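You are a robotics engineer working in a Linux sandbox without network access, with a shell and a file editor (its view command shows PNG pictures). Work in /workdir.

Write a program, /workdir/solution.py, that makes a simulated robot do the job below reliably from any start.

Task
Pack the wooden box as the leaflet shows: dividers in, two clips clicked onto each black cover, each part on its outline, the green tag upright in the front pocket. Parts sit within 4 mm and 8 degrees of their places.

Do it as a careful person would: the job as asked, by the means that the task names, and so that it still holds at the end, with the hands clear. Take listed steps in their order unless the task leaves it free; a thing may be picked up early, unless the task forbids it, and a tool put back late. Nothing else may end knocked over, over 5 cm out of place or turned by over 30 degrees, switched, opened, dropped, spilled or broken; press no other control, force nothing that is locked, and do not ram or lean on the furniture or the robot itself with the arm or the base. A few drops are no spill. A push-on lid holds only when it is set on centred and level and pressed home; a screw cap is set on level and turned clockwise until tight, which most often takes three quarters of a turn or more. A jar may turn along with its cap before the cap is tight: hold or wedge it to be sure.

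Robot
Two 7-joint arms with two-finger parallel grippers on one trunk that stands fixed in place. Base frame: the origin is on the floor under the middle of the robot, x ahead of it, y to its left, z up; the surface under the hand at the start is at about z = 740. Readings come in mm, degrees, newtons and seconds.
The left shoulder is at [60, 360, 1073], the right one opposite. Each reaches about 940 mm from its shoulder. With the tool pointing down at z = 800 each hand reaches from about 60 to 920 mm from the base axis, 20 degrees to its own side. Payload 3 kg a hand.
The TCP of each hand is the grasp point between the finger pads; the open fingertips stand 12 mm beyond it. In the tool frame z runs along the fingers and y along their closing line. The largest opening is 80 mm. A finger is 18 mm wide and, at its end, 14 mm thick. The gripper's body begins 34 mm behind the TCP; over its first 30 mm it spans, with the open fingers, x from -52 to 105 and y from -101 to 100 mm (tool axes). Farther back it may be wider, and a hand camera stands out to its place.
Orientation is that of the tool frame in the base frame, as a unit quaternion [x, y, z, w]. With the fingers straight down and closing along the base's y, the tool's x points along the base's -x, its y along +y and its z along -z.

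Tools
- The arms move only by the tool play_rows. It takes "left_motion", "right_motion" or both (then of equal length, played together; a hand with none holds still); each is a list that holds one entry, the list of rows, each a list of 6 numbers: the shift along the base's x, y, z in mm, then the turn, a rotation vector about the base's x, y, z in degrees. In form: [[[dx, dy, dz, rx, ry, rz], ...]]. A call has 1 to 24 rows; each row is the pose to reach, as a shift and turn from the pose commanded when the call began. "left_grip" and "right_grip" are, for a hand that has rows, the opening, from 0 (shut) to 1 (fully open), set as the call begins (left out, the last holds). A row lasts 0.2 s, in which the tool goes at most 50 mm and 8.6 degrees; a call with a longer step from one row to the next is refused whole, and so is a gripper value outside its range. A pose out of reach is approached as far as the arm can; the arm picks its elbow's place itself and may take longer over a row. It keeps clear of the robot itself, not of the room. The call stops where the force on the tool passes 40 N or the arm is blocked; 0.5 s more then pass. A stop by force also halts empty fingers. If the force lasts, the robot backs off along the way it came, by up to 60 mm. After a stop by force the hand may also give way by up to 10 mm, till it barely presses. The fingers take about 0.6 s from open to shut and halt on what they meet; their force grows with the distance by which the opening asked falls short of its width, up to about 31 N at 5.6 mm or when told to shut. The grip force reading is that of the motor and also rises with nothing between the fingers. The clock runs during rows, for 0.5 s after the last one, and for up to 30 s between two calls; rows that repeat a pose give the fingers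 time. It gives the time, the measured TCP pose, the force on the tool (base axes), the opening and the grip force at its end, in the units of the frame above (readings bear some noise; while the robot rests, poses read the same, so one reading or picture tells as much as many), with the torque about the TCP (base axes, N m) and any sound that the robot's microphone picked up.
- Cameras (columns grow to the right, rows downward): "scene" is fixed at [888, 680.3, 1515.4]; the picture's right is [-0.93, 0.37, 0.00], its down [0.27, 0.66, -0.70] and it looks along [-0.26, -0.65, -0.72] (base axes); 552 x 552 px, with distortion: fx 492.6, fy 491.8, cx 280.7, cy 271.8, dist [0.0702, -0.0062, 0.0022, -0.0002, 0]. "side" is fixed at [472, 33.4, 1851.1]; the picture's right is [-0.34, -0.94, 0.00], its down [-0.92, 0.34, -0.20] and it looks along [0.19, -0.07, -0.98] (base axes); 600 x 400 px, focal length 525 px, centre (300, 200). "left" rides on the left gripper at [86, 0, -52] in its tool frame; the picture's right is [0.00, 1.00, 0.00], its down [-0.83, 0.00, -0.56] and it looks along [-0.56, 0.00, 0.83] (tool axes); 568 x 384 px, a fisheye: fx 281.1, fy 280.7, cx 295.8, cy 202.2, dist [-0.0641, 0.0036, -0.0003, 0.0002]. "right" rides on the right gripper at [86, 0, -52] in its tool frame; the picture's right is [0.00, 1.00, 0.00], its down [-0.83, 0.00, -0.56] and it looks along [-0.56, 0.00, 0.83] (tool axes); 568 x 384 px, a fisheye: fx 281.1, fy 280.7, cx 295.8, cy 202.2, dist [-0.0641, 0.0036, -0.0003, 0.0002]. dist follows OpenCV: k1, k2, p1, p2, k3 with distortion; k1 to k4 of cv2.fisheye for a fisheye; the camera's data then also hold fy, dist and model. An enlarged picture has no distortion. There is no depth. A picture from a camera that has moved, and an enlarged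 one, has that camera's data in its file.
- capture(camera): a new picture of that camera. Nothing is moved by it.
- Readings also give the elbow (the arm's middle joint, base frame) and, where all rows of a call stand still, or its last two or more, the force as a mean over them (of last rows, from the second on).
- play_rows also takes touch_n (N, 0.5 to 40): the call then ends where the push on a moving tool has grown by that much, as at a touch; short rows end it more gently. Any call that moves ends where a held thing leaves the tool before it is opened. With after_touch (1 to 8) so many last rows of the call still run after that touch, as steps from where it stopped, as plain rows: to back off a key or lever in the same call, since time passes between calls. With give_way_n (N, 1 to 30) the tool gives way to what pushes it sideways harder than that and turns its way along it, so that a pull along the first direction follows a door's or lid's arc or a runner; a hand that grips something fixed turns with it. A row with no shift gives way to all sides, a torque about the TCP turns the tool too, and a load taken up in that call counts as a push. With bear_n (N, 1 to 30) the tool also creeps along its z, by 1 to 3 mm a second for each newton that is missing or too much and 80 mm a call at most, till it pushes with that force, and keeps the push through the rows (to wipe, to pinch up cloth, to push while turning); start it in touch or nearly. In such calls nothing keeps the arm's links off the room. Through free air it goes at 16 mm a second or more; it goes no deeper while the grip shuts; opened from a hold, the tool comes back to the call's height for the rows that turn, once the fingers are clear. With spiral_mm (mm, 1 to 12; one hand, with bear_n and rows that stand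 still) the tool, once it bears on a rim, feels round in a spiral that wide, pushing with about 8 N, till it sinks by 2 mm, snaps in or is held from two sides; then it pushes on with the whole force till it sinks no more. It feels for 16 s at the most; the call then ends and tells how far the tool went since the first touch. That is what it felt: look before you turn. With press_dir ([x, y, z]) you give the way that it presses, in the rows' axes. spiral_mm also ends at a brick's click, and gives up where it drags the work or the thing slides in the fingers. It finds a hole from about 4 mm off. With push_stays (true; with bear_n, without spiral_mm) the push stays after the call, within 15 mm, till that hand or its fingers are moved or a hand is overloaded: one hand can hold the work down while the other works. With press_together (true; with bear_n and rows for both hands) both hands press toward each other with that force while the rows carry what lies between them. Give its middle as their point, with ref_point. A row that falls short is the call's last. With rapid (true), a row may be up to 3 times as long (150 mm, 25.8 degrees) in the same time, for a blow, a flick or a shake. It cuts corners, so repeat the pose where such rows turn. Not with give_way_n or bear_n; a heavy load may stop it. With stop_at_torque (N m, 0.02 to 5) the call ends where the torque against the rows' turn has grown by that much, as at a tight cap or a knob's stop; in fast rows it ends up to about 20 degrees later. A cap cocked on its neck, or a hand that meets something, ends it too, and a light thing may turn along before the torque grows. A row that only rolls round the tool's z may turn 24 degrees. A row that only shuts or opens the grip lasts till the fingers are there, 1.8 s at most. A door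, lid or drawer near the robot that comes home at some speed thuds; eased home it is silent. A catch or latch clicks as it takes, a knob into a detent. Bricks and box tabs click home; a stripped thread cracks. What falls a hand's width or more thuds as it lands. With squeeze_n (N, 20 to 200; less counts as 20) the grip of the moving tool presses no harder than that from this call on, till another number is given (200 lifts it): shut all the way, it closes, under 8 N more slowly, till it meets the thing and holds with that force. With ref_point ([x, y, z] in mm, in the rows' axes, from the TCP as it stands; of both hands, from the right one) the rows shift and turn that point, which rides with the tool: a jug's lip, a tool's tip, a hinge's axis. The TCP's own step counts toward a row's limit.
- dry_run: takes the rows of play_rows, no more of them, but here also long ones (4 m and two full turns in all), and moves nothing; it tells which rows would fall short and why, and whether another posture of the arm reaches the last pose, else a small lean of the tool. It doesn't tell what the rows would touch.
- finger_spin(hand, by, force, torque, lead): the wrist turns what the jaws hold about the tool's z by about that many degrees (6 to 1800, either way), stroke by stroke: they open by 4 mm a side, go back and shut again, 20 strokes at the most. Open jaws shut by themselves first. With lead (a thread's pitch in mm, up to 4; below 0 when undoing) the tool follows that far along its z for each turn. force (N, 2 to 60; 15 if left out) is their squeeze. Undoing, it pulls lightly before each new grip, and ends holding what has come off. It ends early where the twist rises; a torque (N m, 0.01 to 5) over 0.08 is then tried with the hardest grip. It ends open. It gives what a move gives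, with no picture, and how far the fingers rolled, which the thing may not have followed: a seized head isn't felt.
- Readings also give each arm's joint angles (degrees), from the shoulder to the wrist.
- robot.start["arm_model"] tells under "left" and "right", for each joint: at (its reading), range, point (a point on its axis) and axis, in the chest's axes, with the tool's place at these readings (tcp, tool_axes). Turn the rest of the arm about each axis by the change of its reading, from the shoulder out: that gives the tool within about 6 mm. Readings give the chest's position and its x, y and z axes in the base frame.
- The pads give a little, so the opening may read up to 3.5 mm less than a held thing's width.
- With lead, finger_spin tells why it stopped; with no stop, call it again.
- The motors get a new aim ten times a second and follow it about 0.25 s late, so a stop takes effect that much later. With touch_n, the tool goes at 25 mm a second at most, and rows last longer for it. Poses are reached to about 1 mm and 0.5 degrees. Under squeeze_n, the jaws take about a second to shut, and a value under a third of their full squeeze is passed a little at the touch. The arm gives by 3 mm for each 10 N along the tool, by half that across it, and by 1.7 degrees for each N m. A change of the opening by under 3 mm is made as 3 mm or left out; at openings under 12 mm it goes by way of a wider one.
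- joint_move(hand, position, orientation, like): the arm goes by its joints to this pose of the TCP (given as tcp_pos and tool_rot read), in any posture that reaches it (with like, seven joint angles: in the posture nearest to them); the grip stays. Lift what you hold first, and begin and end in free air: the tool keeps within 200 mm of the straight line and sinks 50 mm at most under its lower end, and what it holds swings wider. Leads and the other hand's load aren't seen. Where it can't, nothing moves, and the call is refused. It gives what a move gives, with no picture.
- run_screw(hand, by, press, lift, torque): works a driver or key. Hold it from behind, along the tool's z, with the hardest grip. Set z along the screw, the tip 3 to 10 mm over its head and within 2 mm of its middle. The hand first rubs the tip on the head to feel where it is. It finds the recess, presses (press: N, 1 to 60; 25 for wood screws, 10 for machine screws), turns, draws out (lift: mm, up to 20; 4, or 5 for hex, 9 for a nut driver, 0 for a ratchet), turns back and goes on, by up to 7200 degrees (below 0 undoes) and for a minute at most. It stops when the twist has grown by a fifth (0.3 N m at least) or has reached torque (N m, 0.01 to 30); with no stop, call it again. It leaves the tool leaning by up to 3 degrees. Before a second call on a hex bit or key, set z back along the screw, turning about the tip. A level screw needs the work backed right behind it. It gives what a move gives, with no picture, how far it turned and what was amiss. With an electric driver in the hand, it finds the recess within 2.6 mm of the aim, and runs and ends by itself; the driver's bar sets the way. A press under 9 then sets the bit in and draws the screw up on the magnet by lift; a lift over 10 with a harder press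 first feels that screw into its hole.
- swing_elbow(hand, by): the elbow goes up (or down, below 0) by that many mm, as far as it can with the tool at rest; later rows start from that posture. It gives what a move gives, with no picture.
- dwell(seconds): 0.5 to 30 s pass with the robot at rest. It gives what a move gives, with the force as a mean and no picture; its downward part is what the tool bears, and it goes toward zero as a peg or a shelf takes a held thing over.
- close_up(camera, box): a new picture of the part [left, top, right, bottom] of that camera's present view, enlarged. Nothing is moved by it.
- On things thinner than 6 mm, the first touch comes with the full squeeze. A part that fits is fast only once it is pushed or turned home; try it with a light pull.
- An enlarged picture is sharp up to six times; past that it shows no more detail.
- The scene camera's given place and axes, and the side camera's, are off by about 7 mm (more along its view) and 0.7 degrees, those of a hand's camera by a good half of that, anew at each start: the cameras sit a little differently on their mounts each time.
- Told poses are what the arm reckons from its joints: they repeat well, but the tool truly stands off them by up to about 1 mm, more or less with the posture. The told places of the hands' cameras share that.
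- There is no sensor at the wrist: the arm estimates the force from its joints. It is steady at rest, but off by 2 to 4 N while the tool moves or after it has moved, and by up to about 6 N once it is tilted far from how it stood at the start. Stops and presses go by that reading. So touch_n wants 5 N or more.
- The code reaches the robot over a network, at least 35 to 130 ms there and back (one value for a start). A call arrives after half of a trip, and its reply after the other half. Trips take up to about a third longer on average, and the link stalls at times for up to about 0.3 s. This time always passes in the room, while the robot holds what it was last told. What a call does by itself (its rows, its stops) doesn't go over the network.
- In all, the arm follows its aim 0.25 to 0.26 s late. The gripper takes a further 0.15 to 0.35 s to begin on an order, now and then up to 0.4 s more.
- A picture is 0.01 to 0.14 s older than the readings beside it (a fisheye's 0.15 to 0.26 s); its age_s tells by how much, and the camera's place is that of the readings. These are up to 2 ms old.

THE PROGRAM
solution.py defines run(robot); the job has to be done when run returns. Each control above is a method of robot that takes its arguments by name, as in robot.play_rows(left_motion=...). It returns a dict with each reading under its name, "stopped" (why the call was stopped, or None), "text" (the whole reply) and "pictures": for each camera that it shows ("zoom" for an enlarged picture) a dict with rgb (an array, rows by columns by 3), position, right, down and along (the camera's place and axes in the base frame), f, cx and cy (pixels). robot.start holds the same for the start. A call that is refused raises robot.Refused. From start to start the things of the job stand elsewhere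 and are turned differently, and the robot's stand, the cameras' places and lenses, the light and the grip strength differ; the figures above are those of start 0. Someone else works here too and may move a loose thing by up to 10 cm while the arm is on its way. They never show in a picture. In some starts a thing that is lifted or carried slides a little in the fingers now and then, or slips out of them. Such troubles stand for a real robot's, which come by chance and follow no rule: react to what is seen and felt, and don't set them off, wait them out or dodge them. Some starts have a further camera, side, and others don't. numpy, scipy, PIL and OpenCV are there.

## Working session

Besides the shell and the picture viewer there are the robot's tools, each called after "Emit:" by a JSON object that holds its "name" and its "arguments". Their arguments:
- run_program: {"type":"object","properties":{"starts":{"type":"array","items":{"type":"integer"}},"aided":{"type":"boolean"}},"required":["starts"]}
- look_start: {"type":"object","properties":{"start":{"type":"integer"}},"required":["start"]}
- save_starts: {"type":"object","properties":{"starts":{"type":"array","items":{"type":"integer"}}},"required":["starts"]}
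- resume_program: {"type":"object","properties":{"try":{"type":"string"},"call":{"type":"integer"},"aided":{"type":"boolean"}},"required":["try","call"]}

Start 0 reads:
clock: 0.0
left_tcp_pos: [517.6, 226.7, 1060.0]
left_tool_rot: [0.0, 1.0, 0.0, 0.0]
left_contact_force: [0.0, 0.0, 0.0]
left_torque: [0.0, 0.0, 0.0]
left_width: 80.1
left_gripper_force: 0.1
left_joint angles: [10.2, -11.4, 5.9, 133.2, 1.4, 58.2, 15.2]
left_elbow: [76.0, 349.0, 1398.8]
right_tcp_pos: [519.2, -261.5, 1020.8]
right_tool_rot: [0.0, 1.0, 0.0, 0.0]
right_contact_force: [0.0, 0.0, 0.0]
right_torque: [0.0, 0.0, 0.0]
right_width: 80.1
right_gripper_force: 0.1
right_joint angles: [6.4, -9.8, 5.6, 137.6, 1.2, 52.1, 11.2]
right_elbow: [85.9, -349.1, 1398.1]
chest position: [0.1, 0.0, 1073.1]
chest axes: [[1.0, 0.0, 0.0], [0.0, 1.0, 0.0], [0.0, 0.0, 1.0]]
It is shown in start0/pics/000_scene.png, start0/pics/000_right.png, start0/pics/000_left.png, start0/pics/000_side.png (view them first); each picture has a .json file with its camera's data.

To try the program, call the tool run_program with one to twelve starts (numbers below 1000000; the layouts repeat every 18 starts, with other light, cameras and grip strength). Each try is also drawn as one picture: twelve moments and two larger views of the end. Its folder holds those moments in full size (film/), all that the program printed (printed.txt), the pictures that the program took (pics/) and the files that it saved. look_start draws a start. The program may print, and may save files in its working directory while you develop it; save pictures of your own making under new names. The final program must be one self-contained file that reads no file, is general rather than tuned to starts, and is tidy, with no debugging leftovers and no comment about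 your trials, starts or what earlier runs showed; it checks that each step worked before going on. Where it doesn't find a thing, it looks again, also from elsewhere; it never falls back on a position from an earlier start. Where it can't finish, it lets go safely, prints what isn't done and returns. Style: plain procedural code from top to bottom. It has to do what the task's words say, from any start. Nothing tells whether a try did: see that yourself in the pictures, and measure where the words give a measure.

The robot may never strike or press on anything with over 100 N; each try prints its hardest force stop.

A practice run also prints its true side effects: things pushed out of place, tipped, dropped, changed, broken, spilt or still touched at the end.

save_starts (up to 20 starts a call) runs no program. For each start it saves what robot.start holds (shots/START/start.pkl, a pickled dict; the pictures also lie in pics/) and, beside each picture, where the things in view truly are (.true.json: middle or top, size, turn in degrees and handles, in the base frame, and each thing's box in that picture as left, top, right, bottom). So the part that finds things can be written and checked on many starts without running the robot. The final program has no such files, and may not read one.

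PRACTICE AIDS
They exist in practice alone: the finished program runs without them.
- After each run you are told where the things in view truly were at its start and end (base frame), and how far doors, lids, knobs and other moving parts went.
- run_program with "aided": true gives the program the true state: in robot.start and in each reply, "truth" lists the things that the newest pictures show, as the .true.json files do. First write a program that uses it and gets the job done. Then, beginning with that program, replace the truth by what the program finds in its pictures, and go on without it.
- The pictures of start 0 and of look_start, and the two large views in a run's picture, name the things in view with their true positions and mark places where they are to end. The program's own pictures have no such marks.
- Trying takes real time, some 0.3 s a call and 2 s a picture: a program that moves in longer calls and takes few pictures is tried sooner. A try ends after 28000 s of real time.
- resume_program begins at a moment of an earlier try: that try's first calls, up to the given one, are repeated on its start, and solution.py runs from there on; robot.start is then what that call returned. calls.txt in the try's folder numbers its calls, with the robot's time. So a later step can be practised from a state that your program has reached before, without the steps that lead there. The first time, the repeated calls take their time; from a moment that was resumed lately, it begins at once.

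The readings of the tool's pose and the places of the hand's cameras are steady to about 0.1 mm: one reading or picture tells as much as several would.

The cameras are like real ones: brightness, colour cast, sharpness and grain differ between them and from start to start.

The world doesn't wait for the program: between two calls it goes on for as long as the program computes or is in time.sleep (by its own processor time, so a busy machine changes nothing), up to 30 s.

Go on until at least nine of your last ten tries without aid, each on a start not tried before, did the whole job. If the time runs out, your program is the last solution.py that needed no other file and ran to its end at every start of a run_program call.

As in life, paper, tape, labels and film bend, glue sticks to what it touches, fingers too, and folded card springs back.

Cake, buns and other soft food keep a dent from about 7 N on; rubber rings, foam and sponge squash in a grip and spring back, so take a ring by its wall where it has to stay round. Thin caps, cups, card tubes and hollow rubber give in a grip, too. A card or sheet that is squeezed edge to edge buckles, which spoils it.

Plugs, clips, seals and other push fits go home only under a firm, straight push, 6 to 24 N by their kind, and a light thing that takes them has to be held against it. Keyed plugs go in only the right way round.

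```bash
cd /workdir; ls -laR . | head -60; nproc; free -g; python3 -V
```

```text
.:
total 16
drwxr-xr-x  4 agent agent 4096 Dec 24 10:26 .
drwxr-xr-x 22 root  root  4096 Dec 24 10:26 ..
drwxr-xr-x  2 agent agent 4096 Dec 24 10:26 pics
drwxr-xr-x  3 agent agent 4096 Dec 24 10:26 start0

./pics:
total 8
drwxr-xr-x 2 agent agent 4096 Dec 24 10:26 .
drwxr-xr-x 4 agent agent 4096 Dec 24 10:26 ..

./start0:
total 12
drwxr-xr-x 3 agent agent 4096 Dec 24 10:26 .
drwxr-xr-x 4 agent agent 4096 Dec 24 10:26 ..
drwxr-xr-x 2 agent agent 4096 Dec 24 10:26 pics

./start0/pics:
total 1420
drwxr-xr-x 2 agent agent   4096 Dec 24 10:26 .
drwxr-xr-x 3 agent agent   4096 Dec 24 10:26 ..
-rw-r--r-- 1 agent agent    269 Jan  1  1970 000_left.json
-rw-r--r-- 1 agent agent 293334 Jan  1  1970 000_left.png
-rw-r--r-- 1 agent agent    271 Jan  1  1970 000_right.json
-rw-r--r-- 1 agent agent 311706 Jan  1  1970 000_right.png
-rw-r--r-- 1 agent agent    275 Jan  1  1970 000_scene.json
-rw-r--r-- 1 agent agent 462352 Jan  1  1970 000_scene.png
-rw-r--r-- 1 agent agent    196 Jan  1  1970 000_side.json
-rw-r--r-- 1 agent agent 352947 Jan  1  1970 000_side.png
2
               total        used        free      shared  buff/cache   available
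Mem:               3           0           3           0           0           3
Swap:              0           0           0
Python 3.13.15
```

View /workdir/start0/pics/000_scene.png

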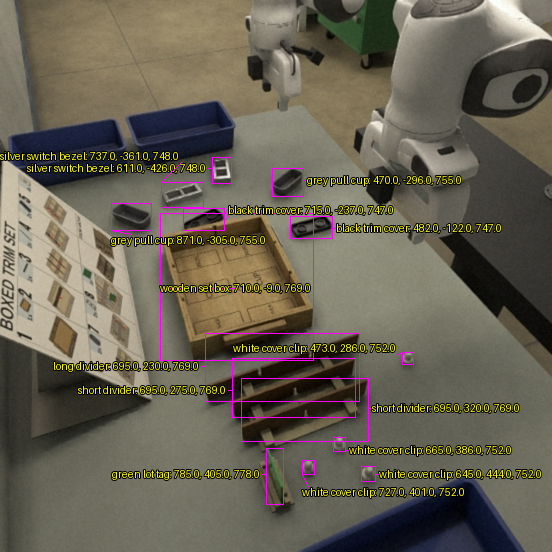

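View /workdir/start0/pics/000_right.png

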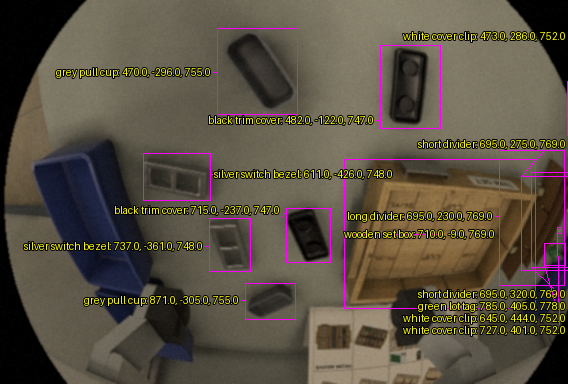

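View /workdir/start0/pics/000_left.png

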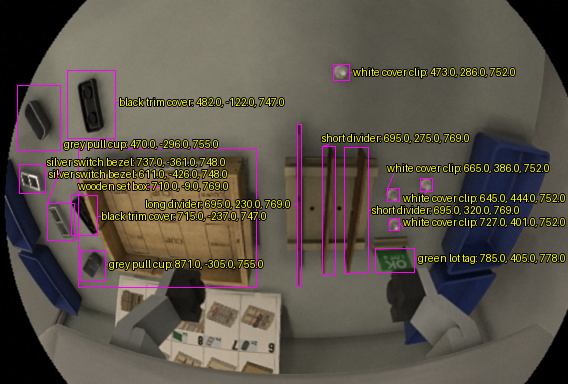

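View /workdir/start0/pics/000_side.png

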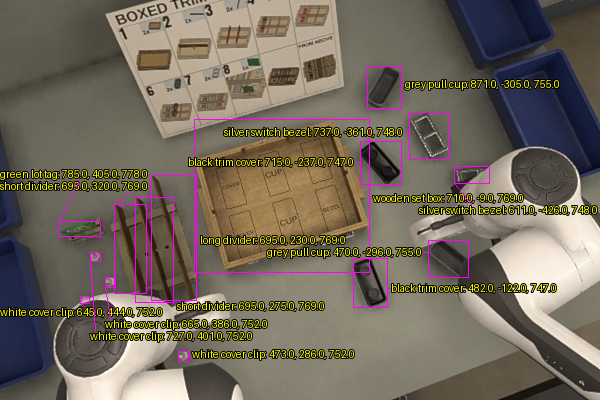

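Emit:
{"name": "save_starts", "arguments": {"starts": [0,1,2,3,4,5,6,7,8,9,10,11,12,13,14,15,16,17]}}

```text
shots/0: start.pkl, pics/000_scene.true.json, pics/000_right.true.json, pics/000_left.true.json, pics/000_side.true.json
shots/1: start.pkl, pics/000_scene.true.json, pics/000_right.true.json, pics/000_left.true.json, pics/000_side.true.json
shots/2: start.pkl, pics/000_scene.true.json, pics/000_right.true.json, pics/000_left.true.json, pics/000_side.true.json
shots/3: start.pkl, pics/000_scene.true.json, pics/000_right.true.json, pics/000_left.true.json, pics/000_side.true.json
shots/4: start.pkl, pics/000_scene.true.json, pics/000_right.true.json, pics/000_left.true.json, pics/000_side.true.json
shots/5: start.pkl, pics/000_scene.true.json, pics/000_right.true.json, pics/000_left.true.json, pics/000_side.true.json
shots/6: start.pkl, pics/000_scene.true.json, pics/000_right.true.json, pics/000_left.true.json, pics/000_side.true.json
shots/7: start.pkl, pics/000_scene.true.json, pics/000_right.true.json, pics/000_left.true.json, pics/000_side.true.json
shots/8: start.pkl, pics/000_scene.true.json, pics/000_right.true.json, pics/000_left.true.json, pics/000_side.true.json
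shots/9: start.pkl, pics/000_scene.true.json, pics/000_right.true.json, pics/000_left.true.json, pics/000_side.true.json
shots/10: start.pkl, pics/000_scene.true.json, pics/000_right.true.json, pics/000_left.true.json, pics/000_side.true.json
shots/11: start.pkl, pics/000_scene.true.json, pics/000_right.true.json, pics/000_left.true.json, pics/000_side.true.json
shots/12: start.pkl, pics/000_scene.true.json, pics/000_right.true.json, pics/000_left.true.json, pics/000_side.true.json
shots/13: start.pkl, pics/000_scene.true.json, pics/000_right.true.json, pics/000_left.true.json, pics/000_side.true.json
shots/14: start.pkl, pics/000_scene.true.json, pics/000_right.true.json, pics/000_left.true.json, pics/000_side.true.json
shots/15: start.pkl, pics/000_scene.true.json, pics/000_right.true.json, pics/000_left.true.json, pics/000_side.true.json
shots/16: start.pkl, pics/000_scene.true.json, pics/000_right.true.json, pics/000_left.true.json, pics/000_side.true.json
shots/17: start.pkl, pics/000_scene.true.json, pics/000_right.true.json, pics/000_left.true.json, pics/000_side.true.json
```

```bash
cd /workdir; cat start0/pics/*.json; ls -R shots | head -40; python3 -c "
import cv2, scipy, numpy; print(cv2.__version__, scipy.__version__, numpy.__version__)"; pip list 2>/dev/null
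```

```text
{"position": [430.9, 226.7, 1113.0], "right": [0.0002, 1.0, -0.0002], "down": [0.8272, -0.0, 0.5619], "along": [0.5619, -0.0003, -0.8272], "f": 281.1, "cx": 295.8, "cy": 202.2, "fy": 280.7, "dist": [-0.0641, 0.0036, -0.0003, 0.0002], "model": "fisheye", "age_s": 0.248}{"position": [433.6, -260.8, 1073.6], "right": [0.0005, 1.0, 0.0007], "down": [0.8272, -0.0008, 0.5619], "along": [0.5619, 0.0002, -0.8272], "f": 281.1, "cx": 295.8, "cy": 202.2, "fy": 280.7, "dist": [-0.0641, 0.0036, -0.0003, 0.0002], "model": "fisheye", "age_s": 0.196}{"position": [888.0, 680.3, 1515.4], "right": [-0.9277, 0.3732, 0.0], "down": [0.2674, 0.6647, -0.6976], "along": [-0.2604, -0.6472, -0.7165], "f": 492.6, "cx": 280.7, "cy": 271.8, "fy": 491.8, "dist": [0.0702, -0.0062, 0.0022, -0.0002, 0], "model": "radial", "age_s": 0.051}{"position": [472.0, 33.4, 1851.1], "right": [-0.3442, -0.9389, 0.0], "down": [-0.9195, 0.3371, -0.2024], "along": [0.1901, -0.0697, -0.9793], "f": 524.9, "cx": 300.0, "cy": 200.0, "age_s": 0.026}shots:
0
1
10
11
12
13
14
15
16
17
2
3
4
5
6
7
8
9

shots/0:
pics
start.pkl

shots/0/pics:
000_left.json
000_left.png
000_left.true.json
000_right.json
000_right.png
000_right.true.json
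000_scene.json
000_scene.png
000_scene.true.json
000_side.json
000_side.png
000_side.true.json

shots/1:
pics
4.12.0 1.16.1 2.3.5
```

```bash
cd /workdir; cat shots/0/pics/000_scene.true.json; echo; python3 -c "
import pickle
d=pickle.load(open('shots/0/start.pkl','rb'))
for k,v in d.items():
    if k=='pictures':
        for c,p in v.items(): print(c,{a:(b if a!='rgb' else b.shape) for a,b in p.items()})
    else: print(k,':',v)
"
```

```text
{"time_s": 0.0, "things": [{"name": "wooden set box", "centre": [710.0, -9.0, 769.0], "size": [330.0, 247.0, 58.0], "yaw": -93.0, "tilt": 0, "foot_top_z": [740.0, 798.0], "box": [160, 213, 313, 360]}, {"name": "long divider", "centre": [695.0, 230.0, 769.0], "size": [290.0, 4.0, 46.0], "yaw": 0.0, "tilt": 0, "foot_top_z": [746.0, 792.0], "box": [205, 333, 359, 401]}, {"name": "short divider", "centre": [695.0, 320.0, 769.0], "size": [224.0, 4.0, 46.0], "yaw": 0.0, "tilt": 0, "foot_top_z": [746.0, 792.0], "box": [241, 378, 368, 441]}, {"name": "short divider", "centre": [695.0, 275.0, 769.0], "size": [224.0, 4.0, 46.0], "yaw": 0.0, "tilt": 0, "foot_top_z": [746.0, 792.0], "box": [232, 358, 355, 417]}, {"name": "black trim cover", "centre": [482.0, -122.0, 747.0], "size": [42.0, 96.0, 15.0], "yaw": -90.0, "tilt": 0, "foot_top_z": [740.0, 755.0], "box": [290, 216, 332, 238]}, {"name": "grey pull cup", "centre": [470.0, -296.0, 755.0], "size": [42.0, 94.0, 30.0], "yaw": -59.0, "tilt": 0, "foot_top_z": [740.0, 770.0], "box": [272, 168, 303, 196]}, {"name": "silver switch bezel", "centre": [611.0, -426.0, 748.0], "size": [44.0, 96.0, 17.0], "yaw": -13.0, "tilt": 0, "foot_top_z": [740.0, 757.0], "box": [212, 157, 231, 183]}, {"name": "black trim cover", "centre": [715.0, -237.0, 747.0], "size": [42.0, 96.0, 15.0], "yaw": -71.0, "tilt":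 0, "foot_top_z": [740.0, 755.0], "box": [183, 208, 224, 230]}, {"name": "grey pull cup", "centre": [871.0, -305.0, 755.0], "size": [42.0, 94.0, 30.0], "yaw": 40.0, "tilt": 0, "foot_top_z": [740.0, 770.0], "box": [111, 203, 151, 230]}, {"name": "silver switch bezel", "centre": [737.0, -361.0, 748.0], "size": [44.0, 96.0, 17.0], "yaw": 96.0, "tilt": 0, "foot_top_z": [740.0, 757.0], "box": [161, 182, 203, 207]}, {"name": "green lot tag", "centre": [785.0, 405.0, 778.0], "size": [60.0, 4.0, 64.0], "yaw": -90.0, "tilt": 0, "foot_top_z": [746.0, 810.0], "box": [266, 448, 283, 504]}, {"name": "white cover clip", "centre": [473.0, 286.0, 752.0], "size": [20.0, 19.0, 24.0], "yaw": -77.0, "tilt": 0, "foot_top_z": [740.0, 764.0], "box": [402, 352, 413, 364]}, {"name": "white cover clip", "centre": [645.0, 444.0, 752.0], "size": [20.0, 19.0, 24.0], "yaw": -63.0, "tilt": 0, "foot_top_z": [740.0, 764.0], "box": [361, 466, 375, 481]}, {"name": "white cover clip", "centre": [665.0, 386.0, 752.0], "size": [20.0, 19.0, 24.0], "yaw": -92.0, "tilt": 0, "foot_top_z": [740.0, 764.0], "box": [333, 437, 345, 451]}, {"name": "white cover clip", "centre": [727.0, 401.0, 752.0], "size": [20.0, 19.0, 24.0], "yaw": 171.0, "tilt": 0, "foot_top_z": [740.0, 764.0], "box": [302, 460, 314, 474]}]}
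stopped : None
text : clock: 0.0
left_tcp_pos: [517.6, 226.7, 1060.0]
left_tool_rot: [0.0, 1.0, 0.0, 0.0]
left_contact_force: [0.0, 0.0, 0.0]
left_torque: [0.0, 0.0, 0.0]
left_width: 80.1
left_gripper_force: 0.1
left_joint angles: [10.2, -11.4, 5.9, 133.2, 1.4, 58.2, 15.2]
left_elbow: [76.0, 349.0, 1398.8]
right_tcp_pos: [519.2, -261.5, 1020.8]
right_tool_rot: [0.0, 1.0, 0.0, 0.0]
right_contact_force: [0.0, 0.0, 0.0]
right_torque: [0.0, 0.0, 0.0]
right_width: 80.1
right_gripper_force: 0.1
right_joint angles: [6.4, -9.8, 5.6, 137.6, 1.2, 52.1, 11.2]
right_elbow: [85.9, -349.1, 1398.1]
chest position: [0.1, 0.0, 1073.1]
chest axes: [[1.0, 0.0, 0.0], [0.0, 1.0, 0.0], [0.0, 0.0, 1.0]]
clock : 0.0
left_tcp_pos : [517.6, 226.7, 1060.0]
left_tool_rot : [0.0, 1.0, 0.0, 0.0]
left_contact_force : [0.0, 0.0, 0.0]
left_torque : [0.0, 0.0, 0.0]
left_width : 80.1
left_gripper_force : 0.1
left_joint angles : [10.2, -11.4, 5.9, 133.2, 1.4, 58.2, 15.2]
left_elbow : [76.0, 349.0, 1398.8]
right_tcp_pos : [519.2, -261.5, 1020.8]
right_tool_rot : [0.0, 1.0, 0.0, 0.0]
right_contact_force : [0.0, 0.0, 0.0]
right_torque : [0.0, 0.0, 0.0]
right_width : 80.1
right_gripper_force : 0.1
right_joint angles : [6.4, -9.8, 5.6, 137.6, 1.2, 52.1, 11.2]
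right_elbow : [85.9, -349.1, 1398.1]
chest position : [0.1, 0.0, 1073.1]
chest axes : [[1.0, 0.0, 0.0], [0.0, 1.0, 0.0], [0.0, 0.0, 1.0]]
scene {'position': array([ 888. ,  680.3, 1515.4]), 'right': array([-0.9277,  0.3732,  0.    ]), 'down': array([ 0.2674,  0.6647, -0.6976]), 'along': array([-0.2604, -0.6472, -0.7165]), 'f': 492.6, 'cx': 280.7, 'cy': 271.8, 'fy': 491.8, 'dist': array([ 0.0702, -0.0062,  0.0022, -0.0002,  0.    ]), 'model': 'radial', 'age_s': 0.051, 'rgb': (552, 552, 3)}
right {'position': array([ 433.6, -260.8, 1073.6]), 'right': array([5.e-04, 1.e+00, 7.e-04]), 'down': array([ 8.272e-01, -8.000e-04,  5.619e-01]), 'along': array([ 5.619e-01,  2.000e-04, -8.272e-01]), 'f': 281.1, 'cx': 295.8, 'cy': 202.2, 'fy': 280.7, 'dist': array([-0.0641,  0.0036, -0.0003,  0.0002]), 'model': 'fisheye', 'age_s': 0.196, 'rgb': (384, 568, 3)}
left {'position': array([ 430.9,  226.7, 1113. ]), 'right': array([ 2.e-04,  1.e+00, -2.e-04]), 'down': array([ 0.8272, -0.    ,  0.5619]), 'along': array([ 5.619e-01, -3.000e-04, -8.272e-01]), 'f': 281.1, 'cx': 295.8, 'cy': 202.2, 'fy': 280.7, 'dist': array([-0.0641,  0.0036, -0.0003,  0.0002]), 'model': 'fisheye', 'age_s': 0.248, 'rgb': (384, 568, 3)}
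side {'position': array([ 472. ,   33.4, 1851.1]), 'right': array([-0.3442, -0.9389,  0.    ]), 'down': array([-0.9195,  0.3371, -0.2024]), 'along': array([ 0.1901, -0.0697, -0.9793]), 'f': 524.9, 'cx': 300.0, 'cy': 200.0, 'age_s': 0.026, 'rgb': (400, 600, 3)}
arm_model : {'left': {'at': [10.17, -11.43, 5.86, 133.15, 1.41, 58.2, 15.2], 'range': [[-164.0, 164.0], [-99.0, 99.0], [-164.0, 164.0], [6.0, 174.0], [-164.0, 164.0], [-33.0, 179.0], [-209.0, 119.0]], 'point': [[60.0, 360.0, 0.0], [60.0, 360.0, 0.0], [-1.6, 371.1, 309.7], [76.1, 348.6, 326.0], [432.5, 249.7, 193.9], [432.5, 249.7, 193.9], [517.5, 226.6, 86.9]], 'axis': [[0.0, 0.0, -1.0], [0.1766, 0.9843, 0.0], [0.195, -0.035, -0.9802], [0.2742, 0.9615, 0.0202], [-0.8204, 0.2229, 0.5266], [0.2617, 0.9651, -0.0007], [-0.0003, 0.0008, 1.0]], 'slides': [False, False, False, False, False, False, False], 'tcp': [517.5, 226.5, -13.1], 'tool_axes': [[-1.0, -0.0004, -0.0003], [-0.0004, 1.0, -0.0008], [0.0003, -0.0008, -1.0]]}, 'right': {'at': [6.38, -9.79, 5.62, 137.61, 1.18, 52.15, 11.18], 'range': [[-164.0, 164.0], [-99.0, 99.0], [-164.0, 164.0], [6.0, 174.0], [-164.0, 164.0], [-33.0, 179.0], [-209.0, 119.0]], 'point': [[60.0, -360.0, 0.0], [60.0, -360.0, 0.0], [6.6, -366.0, 311.4], [86.1, -349.0, 325.4], [432.9, -278.7, 154.8], [432.9, -278.7, 154.8], [519.2, -261.7, 47.8]], 'axis': [[0.0, 0.0, 1.0], [-0.1111, 0.9938, 0.0], [-0.169, -0.0189, 0.9854], [-0.2064, 0.9783, -0.0166], [0.7746, 0.1529, -0.6137], [-0.194, 0.981, -0.0003], [0.0, -0.0003, -1.0]], 'slides': [False, False, False, False, False, False, False], 'tcp': [519.2, -261.7, -52.2], 'tool_axes': [[-1.0, -0.0001, 0.0], [-0.0001, 1.0, -0.0003], [0.0, -0.0003, -1.0]]}}
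```

```bash
cd /workdir; mkdir -p dev; cat > dev/lay.py <<'E'
import json,glob,pickle
for s in range(18):
    seen={}
    for f in sorted(glob.glob(f'shots/{s}/pics/*.true.json')):
        for t in json.load(open(f))['things']:
            seen[(t['name'],tuple(t['centre']))]=t
    d=pickle.load(open(f'shots/{s}/start.pkl','rb'))
    print('---',s,list(d['pictures']),d['left_tcp_pos'],d['right_tcp_pos'],d['chest position'], d['pictures']['scene']['position'])
    short={'wooden set box':'box','long divider':'L','short divider':'S','black trim cover':'cov','grey pull cup':'cup','silver switch bezel':'bez','green lot tag':'tag','white cover clip':'clip'}
    print('; '.join(f"{short.get(k[0],k[0])} {[int(v) for v in t['centre']]} {int(t['yaw'])}"+(f" T{t['tilt']}" if t['tilt'] else '')+(f" {t['size']}" if k[0] in('wooden set box',) else '') for k,t in sorted(seen.items())))
E
python3 dev/lay.py
```

```text
--- 0 ['scene', 'right', 'left', 'side'] [517.6, 226.7, 1060.0] [519.2, -261.5, 1020.8] [0.1, 0.0, 1073.1] [ 888.   680.3 1515.4]
cov [482, -122, 747] -90; cov [715, -237, 747] -71; tag [785, 405, 778] -90; cup [470, -296, 755] -59; cup [871, -305, 755] 40; L [695, 230, 769] 0; S [695, 275, 769] 0; S [695, 320, 769] 0; bez [611, -426, 748] -13; bez [737, -361, 748] 96; clip [473, 286, 752] -77; clip [645, 444, 752] -63; clip [665, 386, 752] -92; clip [727, 401, 752] 171; box [710, -9, 769] -93 [330.0, 247.0, 58.0]
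--- 1 ['scene', 'right', 'left', 'side'] [642.6, 248.9, 1003.5] [517.2, -228.8, 1069.5] [-0.0, -0.2, 1072.9] [ 960.6  592.6 1551.3]
cov [586, -234, 747] -96; cov [754, -252, 747] -95; blue stock tote [670, 600, 777] -90; tag [785, 405, 778] -90; cup [488, -337, 755] 47; cup [615, -317, 755] -91; L [695, 230, 769] 0; S [695, 275, 769] 0; S [695, 320, 769] 0; bez [647, -421, 748] -175; bez [805, -327, 748] -92; clip [461, 294, 752] -88; clip [536, 381, 752] -85; clip [666, 391, 752] -49; clip [706, 435, 752] -90; box [612, 18, 769] -28 [330.0, 247.0, 58.0]
--- 2 ['scene', 'right', 'left', 'side'] [608.0, 256.6, 1031.4] [513.1, -136.0, 1086.0] [0.1, -0.0, 1073.0] [ 928.1  461.6 1772.7]
cov [572, -237, 747] -72; cov [713, -159, 747] -59; blue stock tote [670, 600, 777] -90; tag [785, 405, 778] -90; cup [606, -356, 755] -109; cup [648, -456, 755] 102; L [695, 230, 769] 0; S [695, 275, 769] 0; S [695, 320, 769] 0; bez [404, -42, 748] 8; bez [890, -405, 748] -147; clip [467, 342, 752] 176; clip [561, 395, 752] -10; clip [603, 416, 752] -77; clip [671, 422, 752] -173; box [657, 57, 769] 176 [330.0, 247.0, 58.0]
--- 3 ['scene', 'right', 'left', 'side'] [532.4, 123.4, 1027.1] [463.3, -268.8, 1061.0] [0.1, -0.1, 1073.1] [ 672.5  721.8 1482.3]
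cov [581, -285, 747] -60; cov [712, -265, 747] -89; tag [835, 355, 778] -90; cup [722, -359, 755] -103; cup [932, -339, 755] 0; L [745, 180, 769] 0; S [745, 225, 769] 0; S [745, 270, 769] 0; bez [556, -480, 748] 48; bez [791, -447, 748] -90; clip [549, 363, 752] -78; clip [659, 363, 752] -94; clip [700, 398, 752] -107; clip [745, 333, 752] -108; box [734, -43, 769] 87 [330.0, 247.0, 58.0]
--- 4 ['scene', 'right', 'left', 'side'] [587.6, 373.2, 992.6] [545.3, -104.4, 1033.0] [0.1, -0.0, 1073.1] [ 980.6  547.3 1706.8]
cov [567, -125, 747] -83; cov [737, -115, 747] -80; blue stock tote [670, 700, 777] -90; tag [785, 505, 778] -90; cup [415, -124, 755] -38; cup [473, -277, 755] 63; L [695, 330, 769] 0; S [695, 375, 769] 0; S [695, 420, 769] 0; bez [640, -251, 748] 25; bez [865, -220, 748] 157; clip [532, 383, 752] 15; clip [548, 432, 752] -79; clip [625, 552, 752] 164; clip [718, 508, 752] -25; box [636, 103, 769] -13 [330.0, 247.0, 58.0]
--- 5 ['scene', 'right', 'left', 'side'] [326.7, 684.3, 1008.6] [533.2, -150.4, 1030.6] [0.2, -0.1, 1073.0] [ 393.8 -712.1 2017.4]
cov [556, -161, 747] -114; cov [797, -133, 747] 97; blue stock tote [670, 700, 777] -90; tag [785, 505, 778] -90; cup [504, -273, 755] 22; cup [795, -220, 755] -95; L [695, 330, 769] 0; S [695, 375, 769] 0; S [695, 420, 769] 0; bez [435, -133, 748] -62; bez [688, -358, 748] 124; clip [515, 429, 752] -124; clip [533, 503, 752] -90; clip [601, 503, 752] -82; clip [620, 550, 752] 127; box [669, 89, 769] -96 [330.0, 247.0, 58.0]
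--- 6 ['scene', 'right', 'left', 'side'] [600.5, 248.3, 1082.8] [548.1, -247.5, 1020.5] [-0.0, -0.1, 1072.9] [  -8.3  794.5 1094.4]
cov [654, -228, 747] -82; cov [824, -169, 747] -100; blue stock tote [720, -550, 777] -90; tag [835, 455, 778] -90; cup [496, 28, 755] -4; cup [768, -303, 755] -135; L [745, 280, 769] 0; S [745, 325, 769] 0; S [745, 370, 769] 0; bez [535, -245, 748] 133; bez [815, -403, 748] 104; clip [526, 399, 752] -106; clip [599, 344, 752] -3; clip [706, 487, 752] -108; clip [754, 460, 752] -84; box [730, 60, 769] -96 [330.0, 247.0, 58.0]
--- 7 ['scene', 'right', 'left', 'side'] [494.0, 191.0, 1068.1] [495.1, -215.5, 1012.3] [-0.0, -0.2, 1073.1] [ 332.7  745.4 1389.7]
cov [571, -250, 747] -89; cov [768, -235, 747] -88; tag [785, 405, 778] -90; cup [489, -86, 755] -173; cup [592, -440, 755] -70; L [695, 230, 769] 0; S [695, 275, 769] 0; S [695, 320, 769] 0; bez [552, -335, 748] -60; bez [689, -343, 748] -102; clip [437, 352, 752] -86; clip [550, 331, 752] -64; clip [560, 426, 752] -176; clip [628, 427, 752] -84; box [706, -24, 769] -94 [330.0, 247.0, 58.0]
--- 8 ['scene', 'right', 'left', 'side'] [648.3, 221.1, 1088.7] [510.8, -401.8, 1020.4] [0.0, 0.0, 1073.2] [ 939.4  492.6 1608.1]
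cov [604, -335, 747] -87; cov [810, -311, 747] -99; blue stock tote [670, -700, 777] -90; tag [785, 305, 778] -90; cup [436, -345, 755] 32; cup [534, -543, 755] 148; L [695, 130, 769] 0; S [695, 175, 769] 0; S [695, 220, 769] 0; bez [769, -572, 748] -97; bez [898, -493, 748] 65; clip [463, 253, 752] -104; clip [555, 321, 752] -81; clip [574, 268, 752] -15; clip [851, 198, 752] -114; box [640, -80, 769] -16 [330.0, 247.0, 58.0]
--- 9 ['scene', 'right', 'left', 'side'] [405.6, 64.1, 1082.3] [566.0, -320.7, 1080.0] [0.1, 0.0, 1072.9] [ 179.6  607.1 1516.8]
cov [575, -358, 747] -92; cov [708, -348, 747] -71; tag [785, 305, 778] -90; cup [479, -182, 755] 47; cup [485, -292, 755] -179; L [695, 130, 769] 0; S [695, 175, 769] 0; S [695, 220, 769] 0; bez [475, -531, 748] -78; bez [842, -425, 748] -114; clip [491, 252, 752] -55; clip [554, 301, 752] -74; clip [661, 286, 752] -178; clip [710, 281, 752] -94; box [692, -100, 769] -95 [330.0, 247.0, 58.0]
--- 10 ['scene', 'right', 'left', 'side'] [568.2, 222.2, 1074.8] [513.5, -296.8, 1054.5] [-0.0, 0.1, 1073.0] [ 383.1 -937.4 1444.3]
cov [466, -237, 747] -122; cov [709, -327, 747] -102; tag [785, 355, 778] -90; cup [726, -410, 755] -92; cup [886, -344, 755] 131; L [695, 180, 769] 0; S [695, 225, 769] 0; S [695, 270, 769] 0; bez [455, -358, 748] 116; bez [506, -511, 748] -112; clip [550, 303, 752] 139; clip [588, 390, 752] -69; clip [627, 335, 752] -117; clip [844, 244, 752] -64; box [718, -38, 769] -89 [330.0, 247.0, 58.0]
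--- 11 ['scene', 'right', 'left', 'side'] [592.3, 175.4, 1047.0] [533.6, -305.7, 1010.1] [-0.1, -0.1, 1073.0] [ 905.1  121.2 1847.3]
cov [618, -327, 747] -92; cov [778, -297, 747] -71; blue stock tote [670, 500, 777] -90; tag [785, 305, 778] -90; cup [587, -432, 755] 45; cup [825, -474, 755] 140; L [695, 130, 769] 0; S [695, 175, 769] 0; S [695, 220, 769] 0; bez [506, -317, 748] -2; bez [670, -214, 748] 87; clip [519, 284, 752] -47; clip [544, 241, 752] -104; clip [603, 346, 752] -69; clip [728, 314, 752] -44; box [577, -40, 769] -179 [330.0, 247.0, 58.0]
--- 12 ['scene', 'right', 'left', 'side'] [547.6, 163.6, 1054.6] [542.8, -279.8, 1075.7] [-0.0, -0.0, 1072.9] [ 691.5  732.2 1542.1]
cov [521, -244, 747] -63; cov [665, -227, 747] -126; tag [785, 405, 778] -90; cup [725, -328, 755] 100; cup [826, -275, 755] 13; L [695, 230, 769] 0; S [695, 275, 769] 0; S [695, 320, 769] 0; bez [580, -458, 748] -60; bez [878, -406, 748] -121; clip [422, 311, 752] -70; clip [480, 347, 752] -83; clip [600, 388, 752] -95; clip [687, 417, 752] -108; box [642, 7, 769] -87 [330.0, 247.0, 58.0]
--- 13 ['scene', 'right', 'left', 'side'] [547.1, 183.8, 1096.6] [319.3, -690.1, 996.9] [0.0, -0.0, 1072.8] [ 275.6 -834.1 1647.6]
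cov [573, -320, 747] -99; cov [709, -331, 747] -101; blue stock tote [670, -700, 777] -90; tag [785, 305, 778] -90; cup [677, -441, 755] -97; cup [818, -401, 755] 89; L [695, 130, 769] 0; S [695, 175, 769] 0; S [695, 220, 769] 0; bez [438, -456, 748] -101; bez [808, -509, 748] 65; clip [546, 178, 752] -50; clip [578, 334, 752] -96; clip [643, 287, 752] -71; clip [659, 345, 752] 6; box [664, -85, 769] -97 [330.0, 247.0, 58.0]
--- 14 ['scene', 'right', 'left', 'side'] [544.5, 350.5, 997.7] [566.3, -161.5, 1034.3] [-0.0, -0.1, 1073.0] [ 999.1  810.7 1499.6]
cov [529, -155, 747] -99; cov [742, -141, 747] -94; blue stock tote [670, 700, 777] -90; tag [785, 505, 778] -90; cup [473, 93, 755] 21; cup [897, -232, 755] -54; L [695, 330, 769] 0; S [695, 375, 769] 0; S [695, 420, 769] 0; bez [567, -257, 748] -60; bez [735, -225, 748] -119; clip [525, 448, 752] -118; clip [531, 408, 752] -99; clip [690, 521, 752] -91; clip [734, 515, 752] -73; box [678, 86, 769] -94 [330.0, 247.0, 58.0]
--- 15 ['scene', 'right', 'left', 'side'] [581.8, 213.1, 1091.6] [491.6, -336.3, 1061.5] [0.0, -0.1, 1073.0] [ 526.1 -876.5 1443.3]
cov [593, -312, 747] -88; cov [800, -284, 747] -101; blue stock tote [670, 500, 777] -90; tag [785, 305, 778] -90; cup [475, -333, 755] -70; cup [868, -385, 755] 126; L [695, 130, 769] 0; S [695, 175, 769] 0; S [695, 220, 769] 0; bez [612, -469, 748] 177; bez [720, -475, 748] -94; clip [535, 237, 752] -126; clip [608, 324, 752] -67; clip [690, 331, 752] -80; clip [699, 291, 752] -86; box [653, -61, 769] 6 [330.0, 247.0, 58.0]
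--- 16 ['scene', 'right', 'left', 'side'] [479.5, 78.4, 1015.8] [444.7, -421.6, 1098.1] [0.1, 0.1, 1072.9] [ 333.9  467.7 1668.2]
cov [607, -442, 747] -72; cov [736, -431, 747] -91; tag [785, 205, 778] -90; cup [581, -609, 755] -54; cup [821, -495, 755] 91; L [695, 30, 769] 0; S [695, 75, 769] 0; S [695, 120, 769] 0; bez [438, -434, 748] 41; bez [798, -606, 748] -137; clip [421, 166, 752] -1; clip [562, 148, 752] 95; clip [639, 240, 752] -95; clip [725, 182, 752] -11; box [669, -213, 769] -97 [330.0, 247.0, 58.0]
--- 17 ['scene', 'right', 'left', 'side'] [527.7, 19.8, 1058.8] [429.4, -516.0, 994.7] [-0.0, -0.1, 1073.0] [ 932.4 -858.3 1578.4]
cov [604, -418, 747] -95; cov [759, -439, 747] -97; blue stock tote [670, -800, 777] -90; tag [785, 205, 778] -90; cup [473, -517, 755] 54; cup [647, -506, 755] -91; L [695, 30, 769] 0; S [695, 75, 769] 0; S [695, 120, 769] 0; bez [520, -653, 748] -9; bez [731, -623, 748] -15; clip [508, 131, 752] -78; clip [536, 191, 752] 156; clip [584, 195, 752] -80; clip [687, 207, 752] -60; box [585, -242, 769] -2 [330.0, 247.0, 58.0]
```

```bash
cd /workdir; python3 -c "
from PIL import Image
W=Image.new('RGB',(552*4,552*2))
for i in range(8):
    W.paste(Image.open(f'shots/{i+1}/pics/000_scene.png'),(552*(i%4),552*(i//4)))
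W.save('dev/m.png')"
```

```text
(no output)
```

View /workdir/dev/m.png

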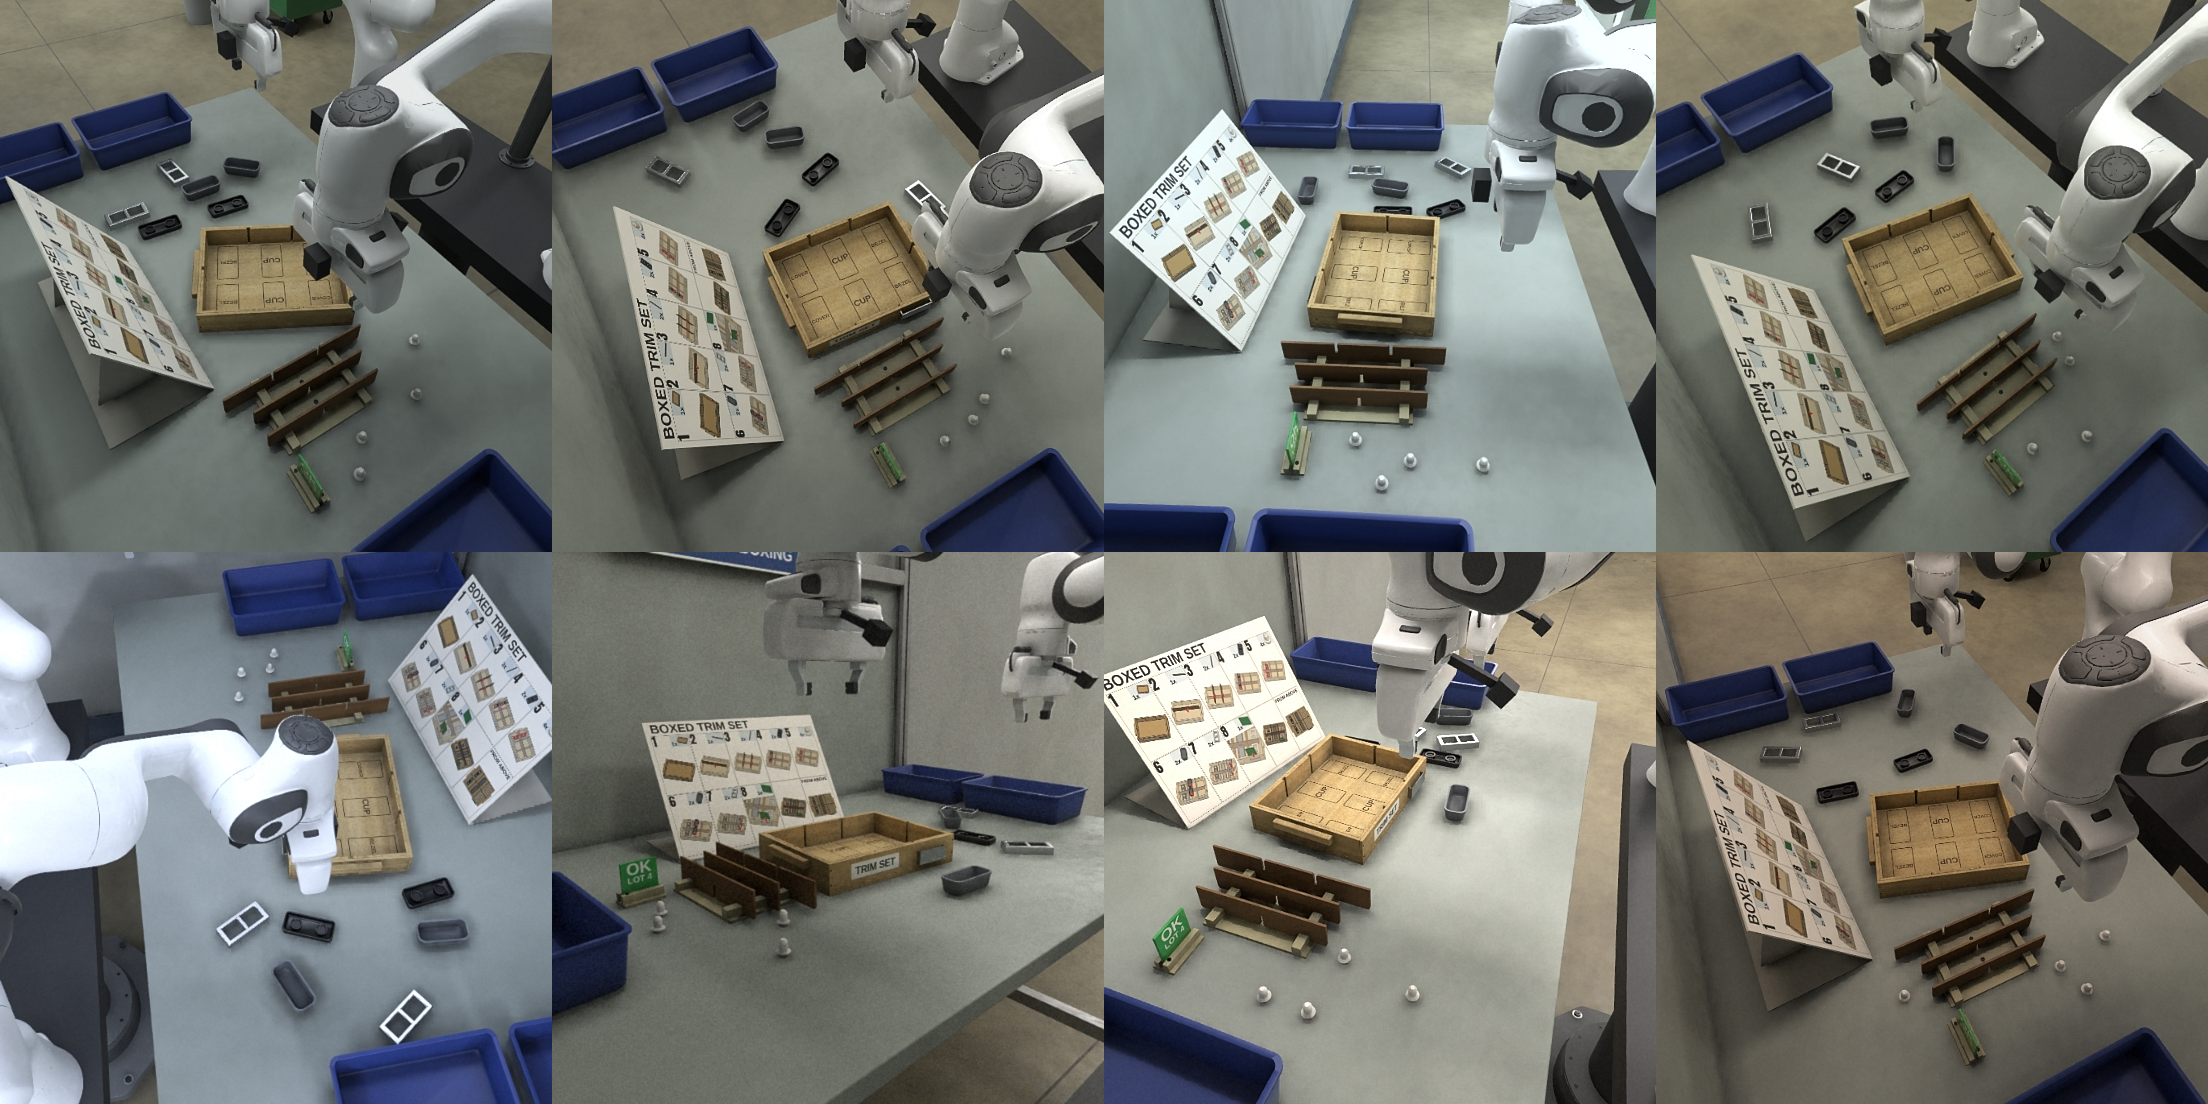

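```bash
cd /workdir; cat > solution.py <<'E'
import numpy as np, cv2
def run(robot):
    print([m for m in dir(robot) if not m.startswith('_')])
    r=robot.close_up(camera='side',box=[100,0,350,140]); print(r['text']); print({k:(v if k!='rgb' else v.shape) for k,v in r['pictures']['zoom'].items()})
    r=robot.close_up(camera='side',box=[190,110,380,280])
    r=robot.play_rows(left_motion=[[[i*10,-i*22,0,0,-i*3,0] for i in range(1,11)]],right_motion=[[[0,-i*10,0,0,0,0] for i in range(1,11)]]); print(r['text']); print(r['pictures'].keys())
    r=robot.capture(camera='left'); print(r['text'])
    r=robot.close_up(camera='left',box=[150,60,450,330]); print({k:(v if k!='rgb' else v.shape) for k,v in r['pictures']['zoom'].items()})
E
```

```text
(no output)
```

Emit:
{"name": "run_program", "arguments": {"starts": [0], "aided": true}}

```text
start 0: the program ran to its end; ended at 3 s after 5 calls; force stops 0; side effects: none; picture: runs/002_start0/film.png
truly, at the start (base frame, mm): wooden set box middle [710.0, -9.0, 769.0], turned -93.0 degrees; long divider middle [695.0, 230.0, 769.0], turned 0.0 degrees; short divider middle [695.0, 320.0, 769.0], turned 0.0 degrees; short divider middle [695.0, 275.0, 769.0], turned 0.0 degrees; black trim cover middle [482.0, -122.0, 747.0], turned -90.0 degrees; grey pull cup middle [470.0, -296.0, 755.0], turned -59.0 degrees; silver switch bezel middle [611.0, -426.0, 748.0], turned -13.0 degrees; black trim cover middle [715.0, -237.0, 747.0], turned -71.0 degrees; grey pull cup middle [871.0, -305.0, 755.0], turned 40.0 degrees; silver switch bezel middle [737.0, -361.0, 748.0], turned 96.0 degrees; green lot tag middle [785.0, 405.0, 778.0], turned -90.0 degrees; white cover clip middle [473.0, 286.0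, 752.0], turned -77.0 degrees; white cover clip middle [645.0, 444.0, 752.0], turned -63.0 degrees; white cover clip middle [665.0, 386.0, 752.0], turned -92.0 degrees; white cover clip middle [727.0, 401.0, 752.0], turned 171.0 degrees
truly, at the end (base frame, mm): wooden set box middle [710.0, -9.0, 769.0], turned -93.0 degrees; long divider middle [695.0, 230.0, 769.0], turned 0.0 degrees; short divider middle [695.0, 320.0, 769.0], turned 0.0 degrees; short divider middle [695.0, 275.0, 769.0], turned 0.0 degrees; black trim cover middle [482.0, -122.0, 747.0], turned -90.0 degrees; grey pull cup middle [470.0, -296.0, 755.0], turned -59.0 degrees; silver switch bezel middle [611.0, -426.0, 748.0], turned -13.0 degrees; black trim cover middle [715.0, -237.0, 747.0], turned -71.0 degrees; grey pull cup middle [871.0, -305.0, 755.0], turned 40.0 degrees; silver switch bezel middle [737.0, -361.0, 748.0], turned 96.0 degrees; green lot tag middle [785.0, 405.0, 778.0], turned -90.0 degrees; white cover clip middle [473.0, 286.0, 752.0], turned -77.0 degrees; white cover clip middle [645.0, 444.0, 752.0], turned -63.0 degrees; white cover clip middle [665.0, 386.0, 752.0], turned -92.0 degrees; white cover clip middle [727.0, 401.0, 752.0], turned 171.0 degrees; blue stock tote middle [670.0, -600.0, 777.0], turned -90.0 degrees
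['Refused', 'start']
2.40 times; it has an f, cx and cy of its own
{'position': array([ 472. ,   33.4, 1851.1]), 'right': array([-0.3442, -0.9389,  0.    ]), 'down': array([-0.9195,  0.3371, -0.2024]), 'along': array([ 0.1901, -0.0697, -0.9793]), 'f': 1259.7, 'cx': 480.0, 'cy': 480.0, 'age_s': 0.029, 'rgb': (400, 600, 3)}
clock: 2.7
left_tcp_pos: [617.3, 5.9, 1060.2]
left_tool_rot: [0.0, 0.966, 0.001, 0.26]
left_contact_force: [-0.3, 0.4, 0.1]
left_torque: [-0.04, 0.03, -0.39]
left_width: 80.1
left_gripper_force: 0.1
left_joint angles: [19.7, 10.7, 15.2, 114.5, -35.4, 34.5, 59.9]
left_elbow: [182.1, 293.2, 1369.1]
right_tcp_pos: [518.7, -362.1, 1021.4]
right_tool_rot: [0.0, 1.0, 0.0, 0.0]
right_contact_force: [-1.3, -0.8, -1.2]
right_torque: [0.28, -0.06, 0.17]
right_width: 80.1
right_gripper_force: 0.1
right_joint angles: [1.1, -11.6, -1.4, 139.5, -0.3, 52.1, -0.1]
right_elbow: [77.0, -362.0, 1398.8]
left joints allow a turn about the tool's z of: [270.0, -60.0]
right joints allow a turn about the tool's z of: [120.0, -210.0]
chest position: [0.0, 0.1, 1073.1]
chest axes: [[1.0, 0.0, 0.0001], [0.0, 1.0, -0.0001], [-0.0001, 0.0001, 1.0]]
dict_keys([])
taken
{'position': array([ 516.5,    5.8, 1062.3]), 'right': array([0.0018, 1.    , 0.0013]), 'down': array([ 0.4344, -0.0019,  0.9007]), 'along': array([ 0.9007, -0.001 , -0.4344]), 'f': 409.1, 'cx': 273.2, 'cy': 301.2, 'age_s': 0.218, 'rgb': (568, 568, 3)}
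```

```bash
cd /workdir; ls -R runs/002_start0; cat runs/002_start0/calls.txt; cat runs/002_start0/pics/*zoom*.json
```

```text
runs/002_start0:
calls.txt
film
film.png
pics
printed.txt
solution.py

runs/002_start0/film:
00_0s.png
01_0s.png
02_0s.png
03_0s.png
04_0s.png
05_0s.png
06_3s.png
07_3s.png
08_3s.png
09_3s.png
10_3s.png
11_3s.png

runs/002_start0/pics:
000_left.json
000_left.png
000_right.json
000_right.png
000_scene.json
000_scene.png
000_side.json
000_side.png
001_zoom.json
001_zoom.png
002_zoom.json
002_zoom.png
004_left.json
004_left.png
005_zoom.json
005_zoom.png
1 0.1 s close_up
2 0.1 s close_up
3 2.7 s play_rows
4 2.8 s capture
5 2.9 s close_up
{"position": [472.0, 33.4, 1851.1], "right": [-0.3442, -0.9389, 0.0], "down": [-0.9195, 0.3371, -0.2024], "along": [0.1901, -0.0697, -0.9793], "f": 1259.7, "cx": 480.0, "cy": 480.0, "age_s": 0.029}{"position": [472.0, 33.4, 1851.1], "right": [-0.3442, -0.9389, 0.0], "down": [-0.9195, 0.3371, -0.2024], "along": [0.1901, -0.0697, -0.9793], "f": 1235.0, "cx": 335.3, "cy": 211.8, "age_s": 0.043}{"position": [516.5, 5.8, 1062.3], "right": [0.0018, 1.0, 0.0013], "down": [0.4344, -0.0019, 0.9007], "along": [0.9007, -0.001, -0.4344], "f": 409.1, "cx": 273.2, "cy": 301.2, "age_s": 0.218}
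```

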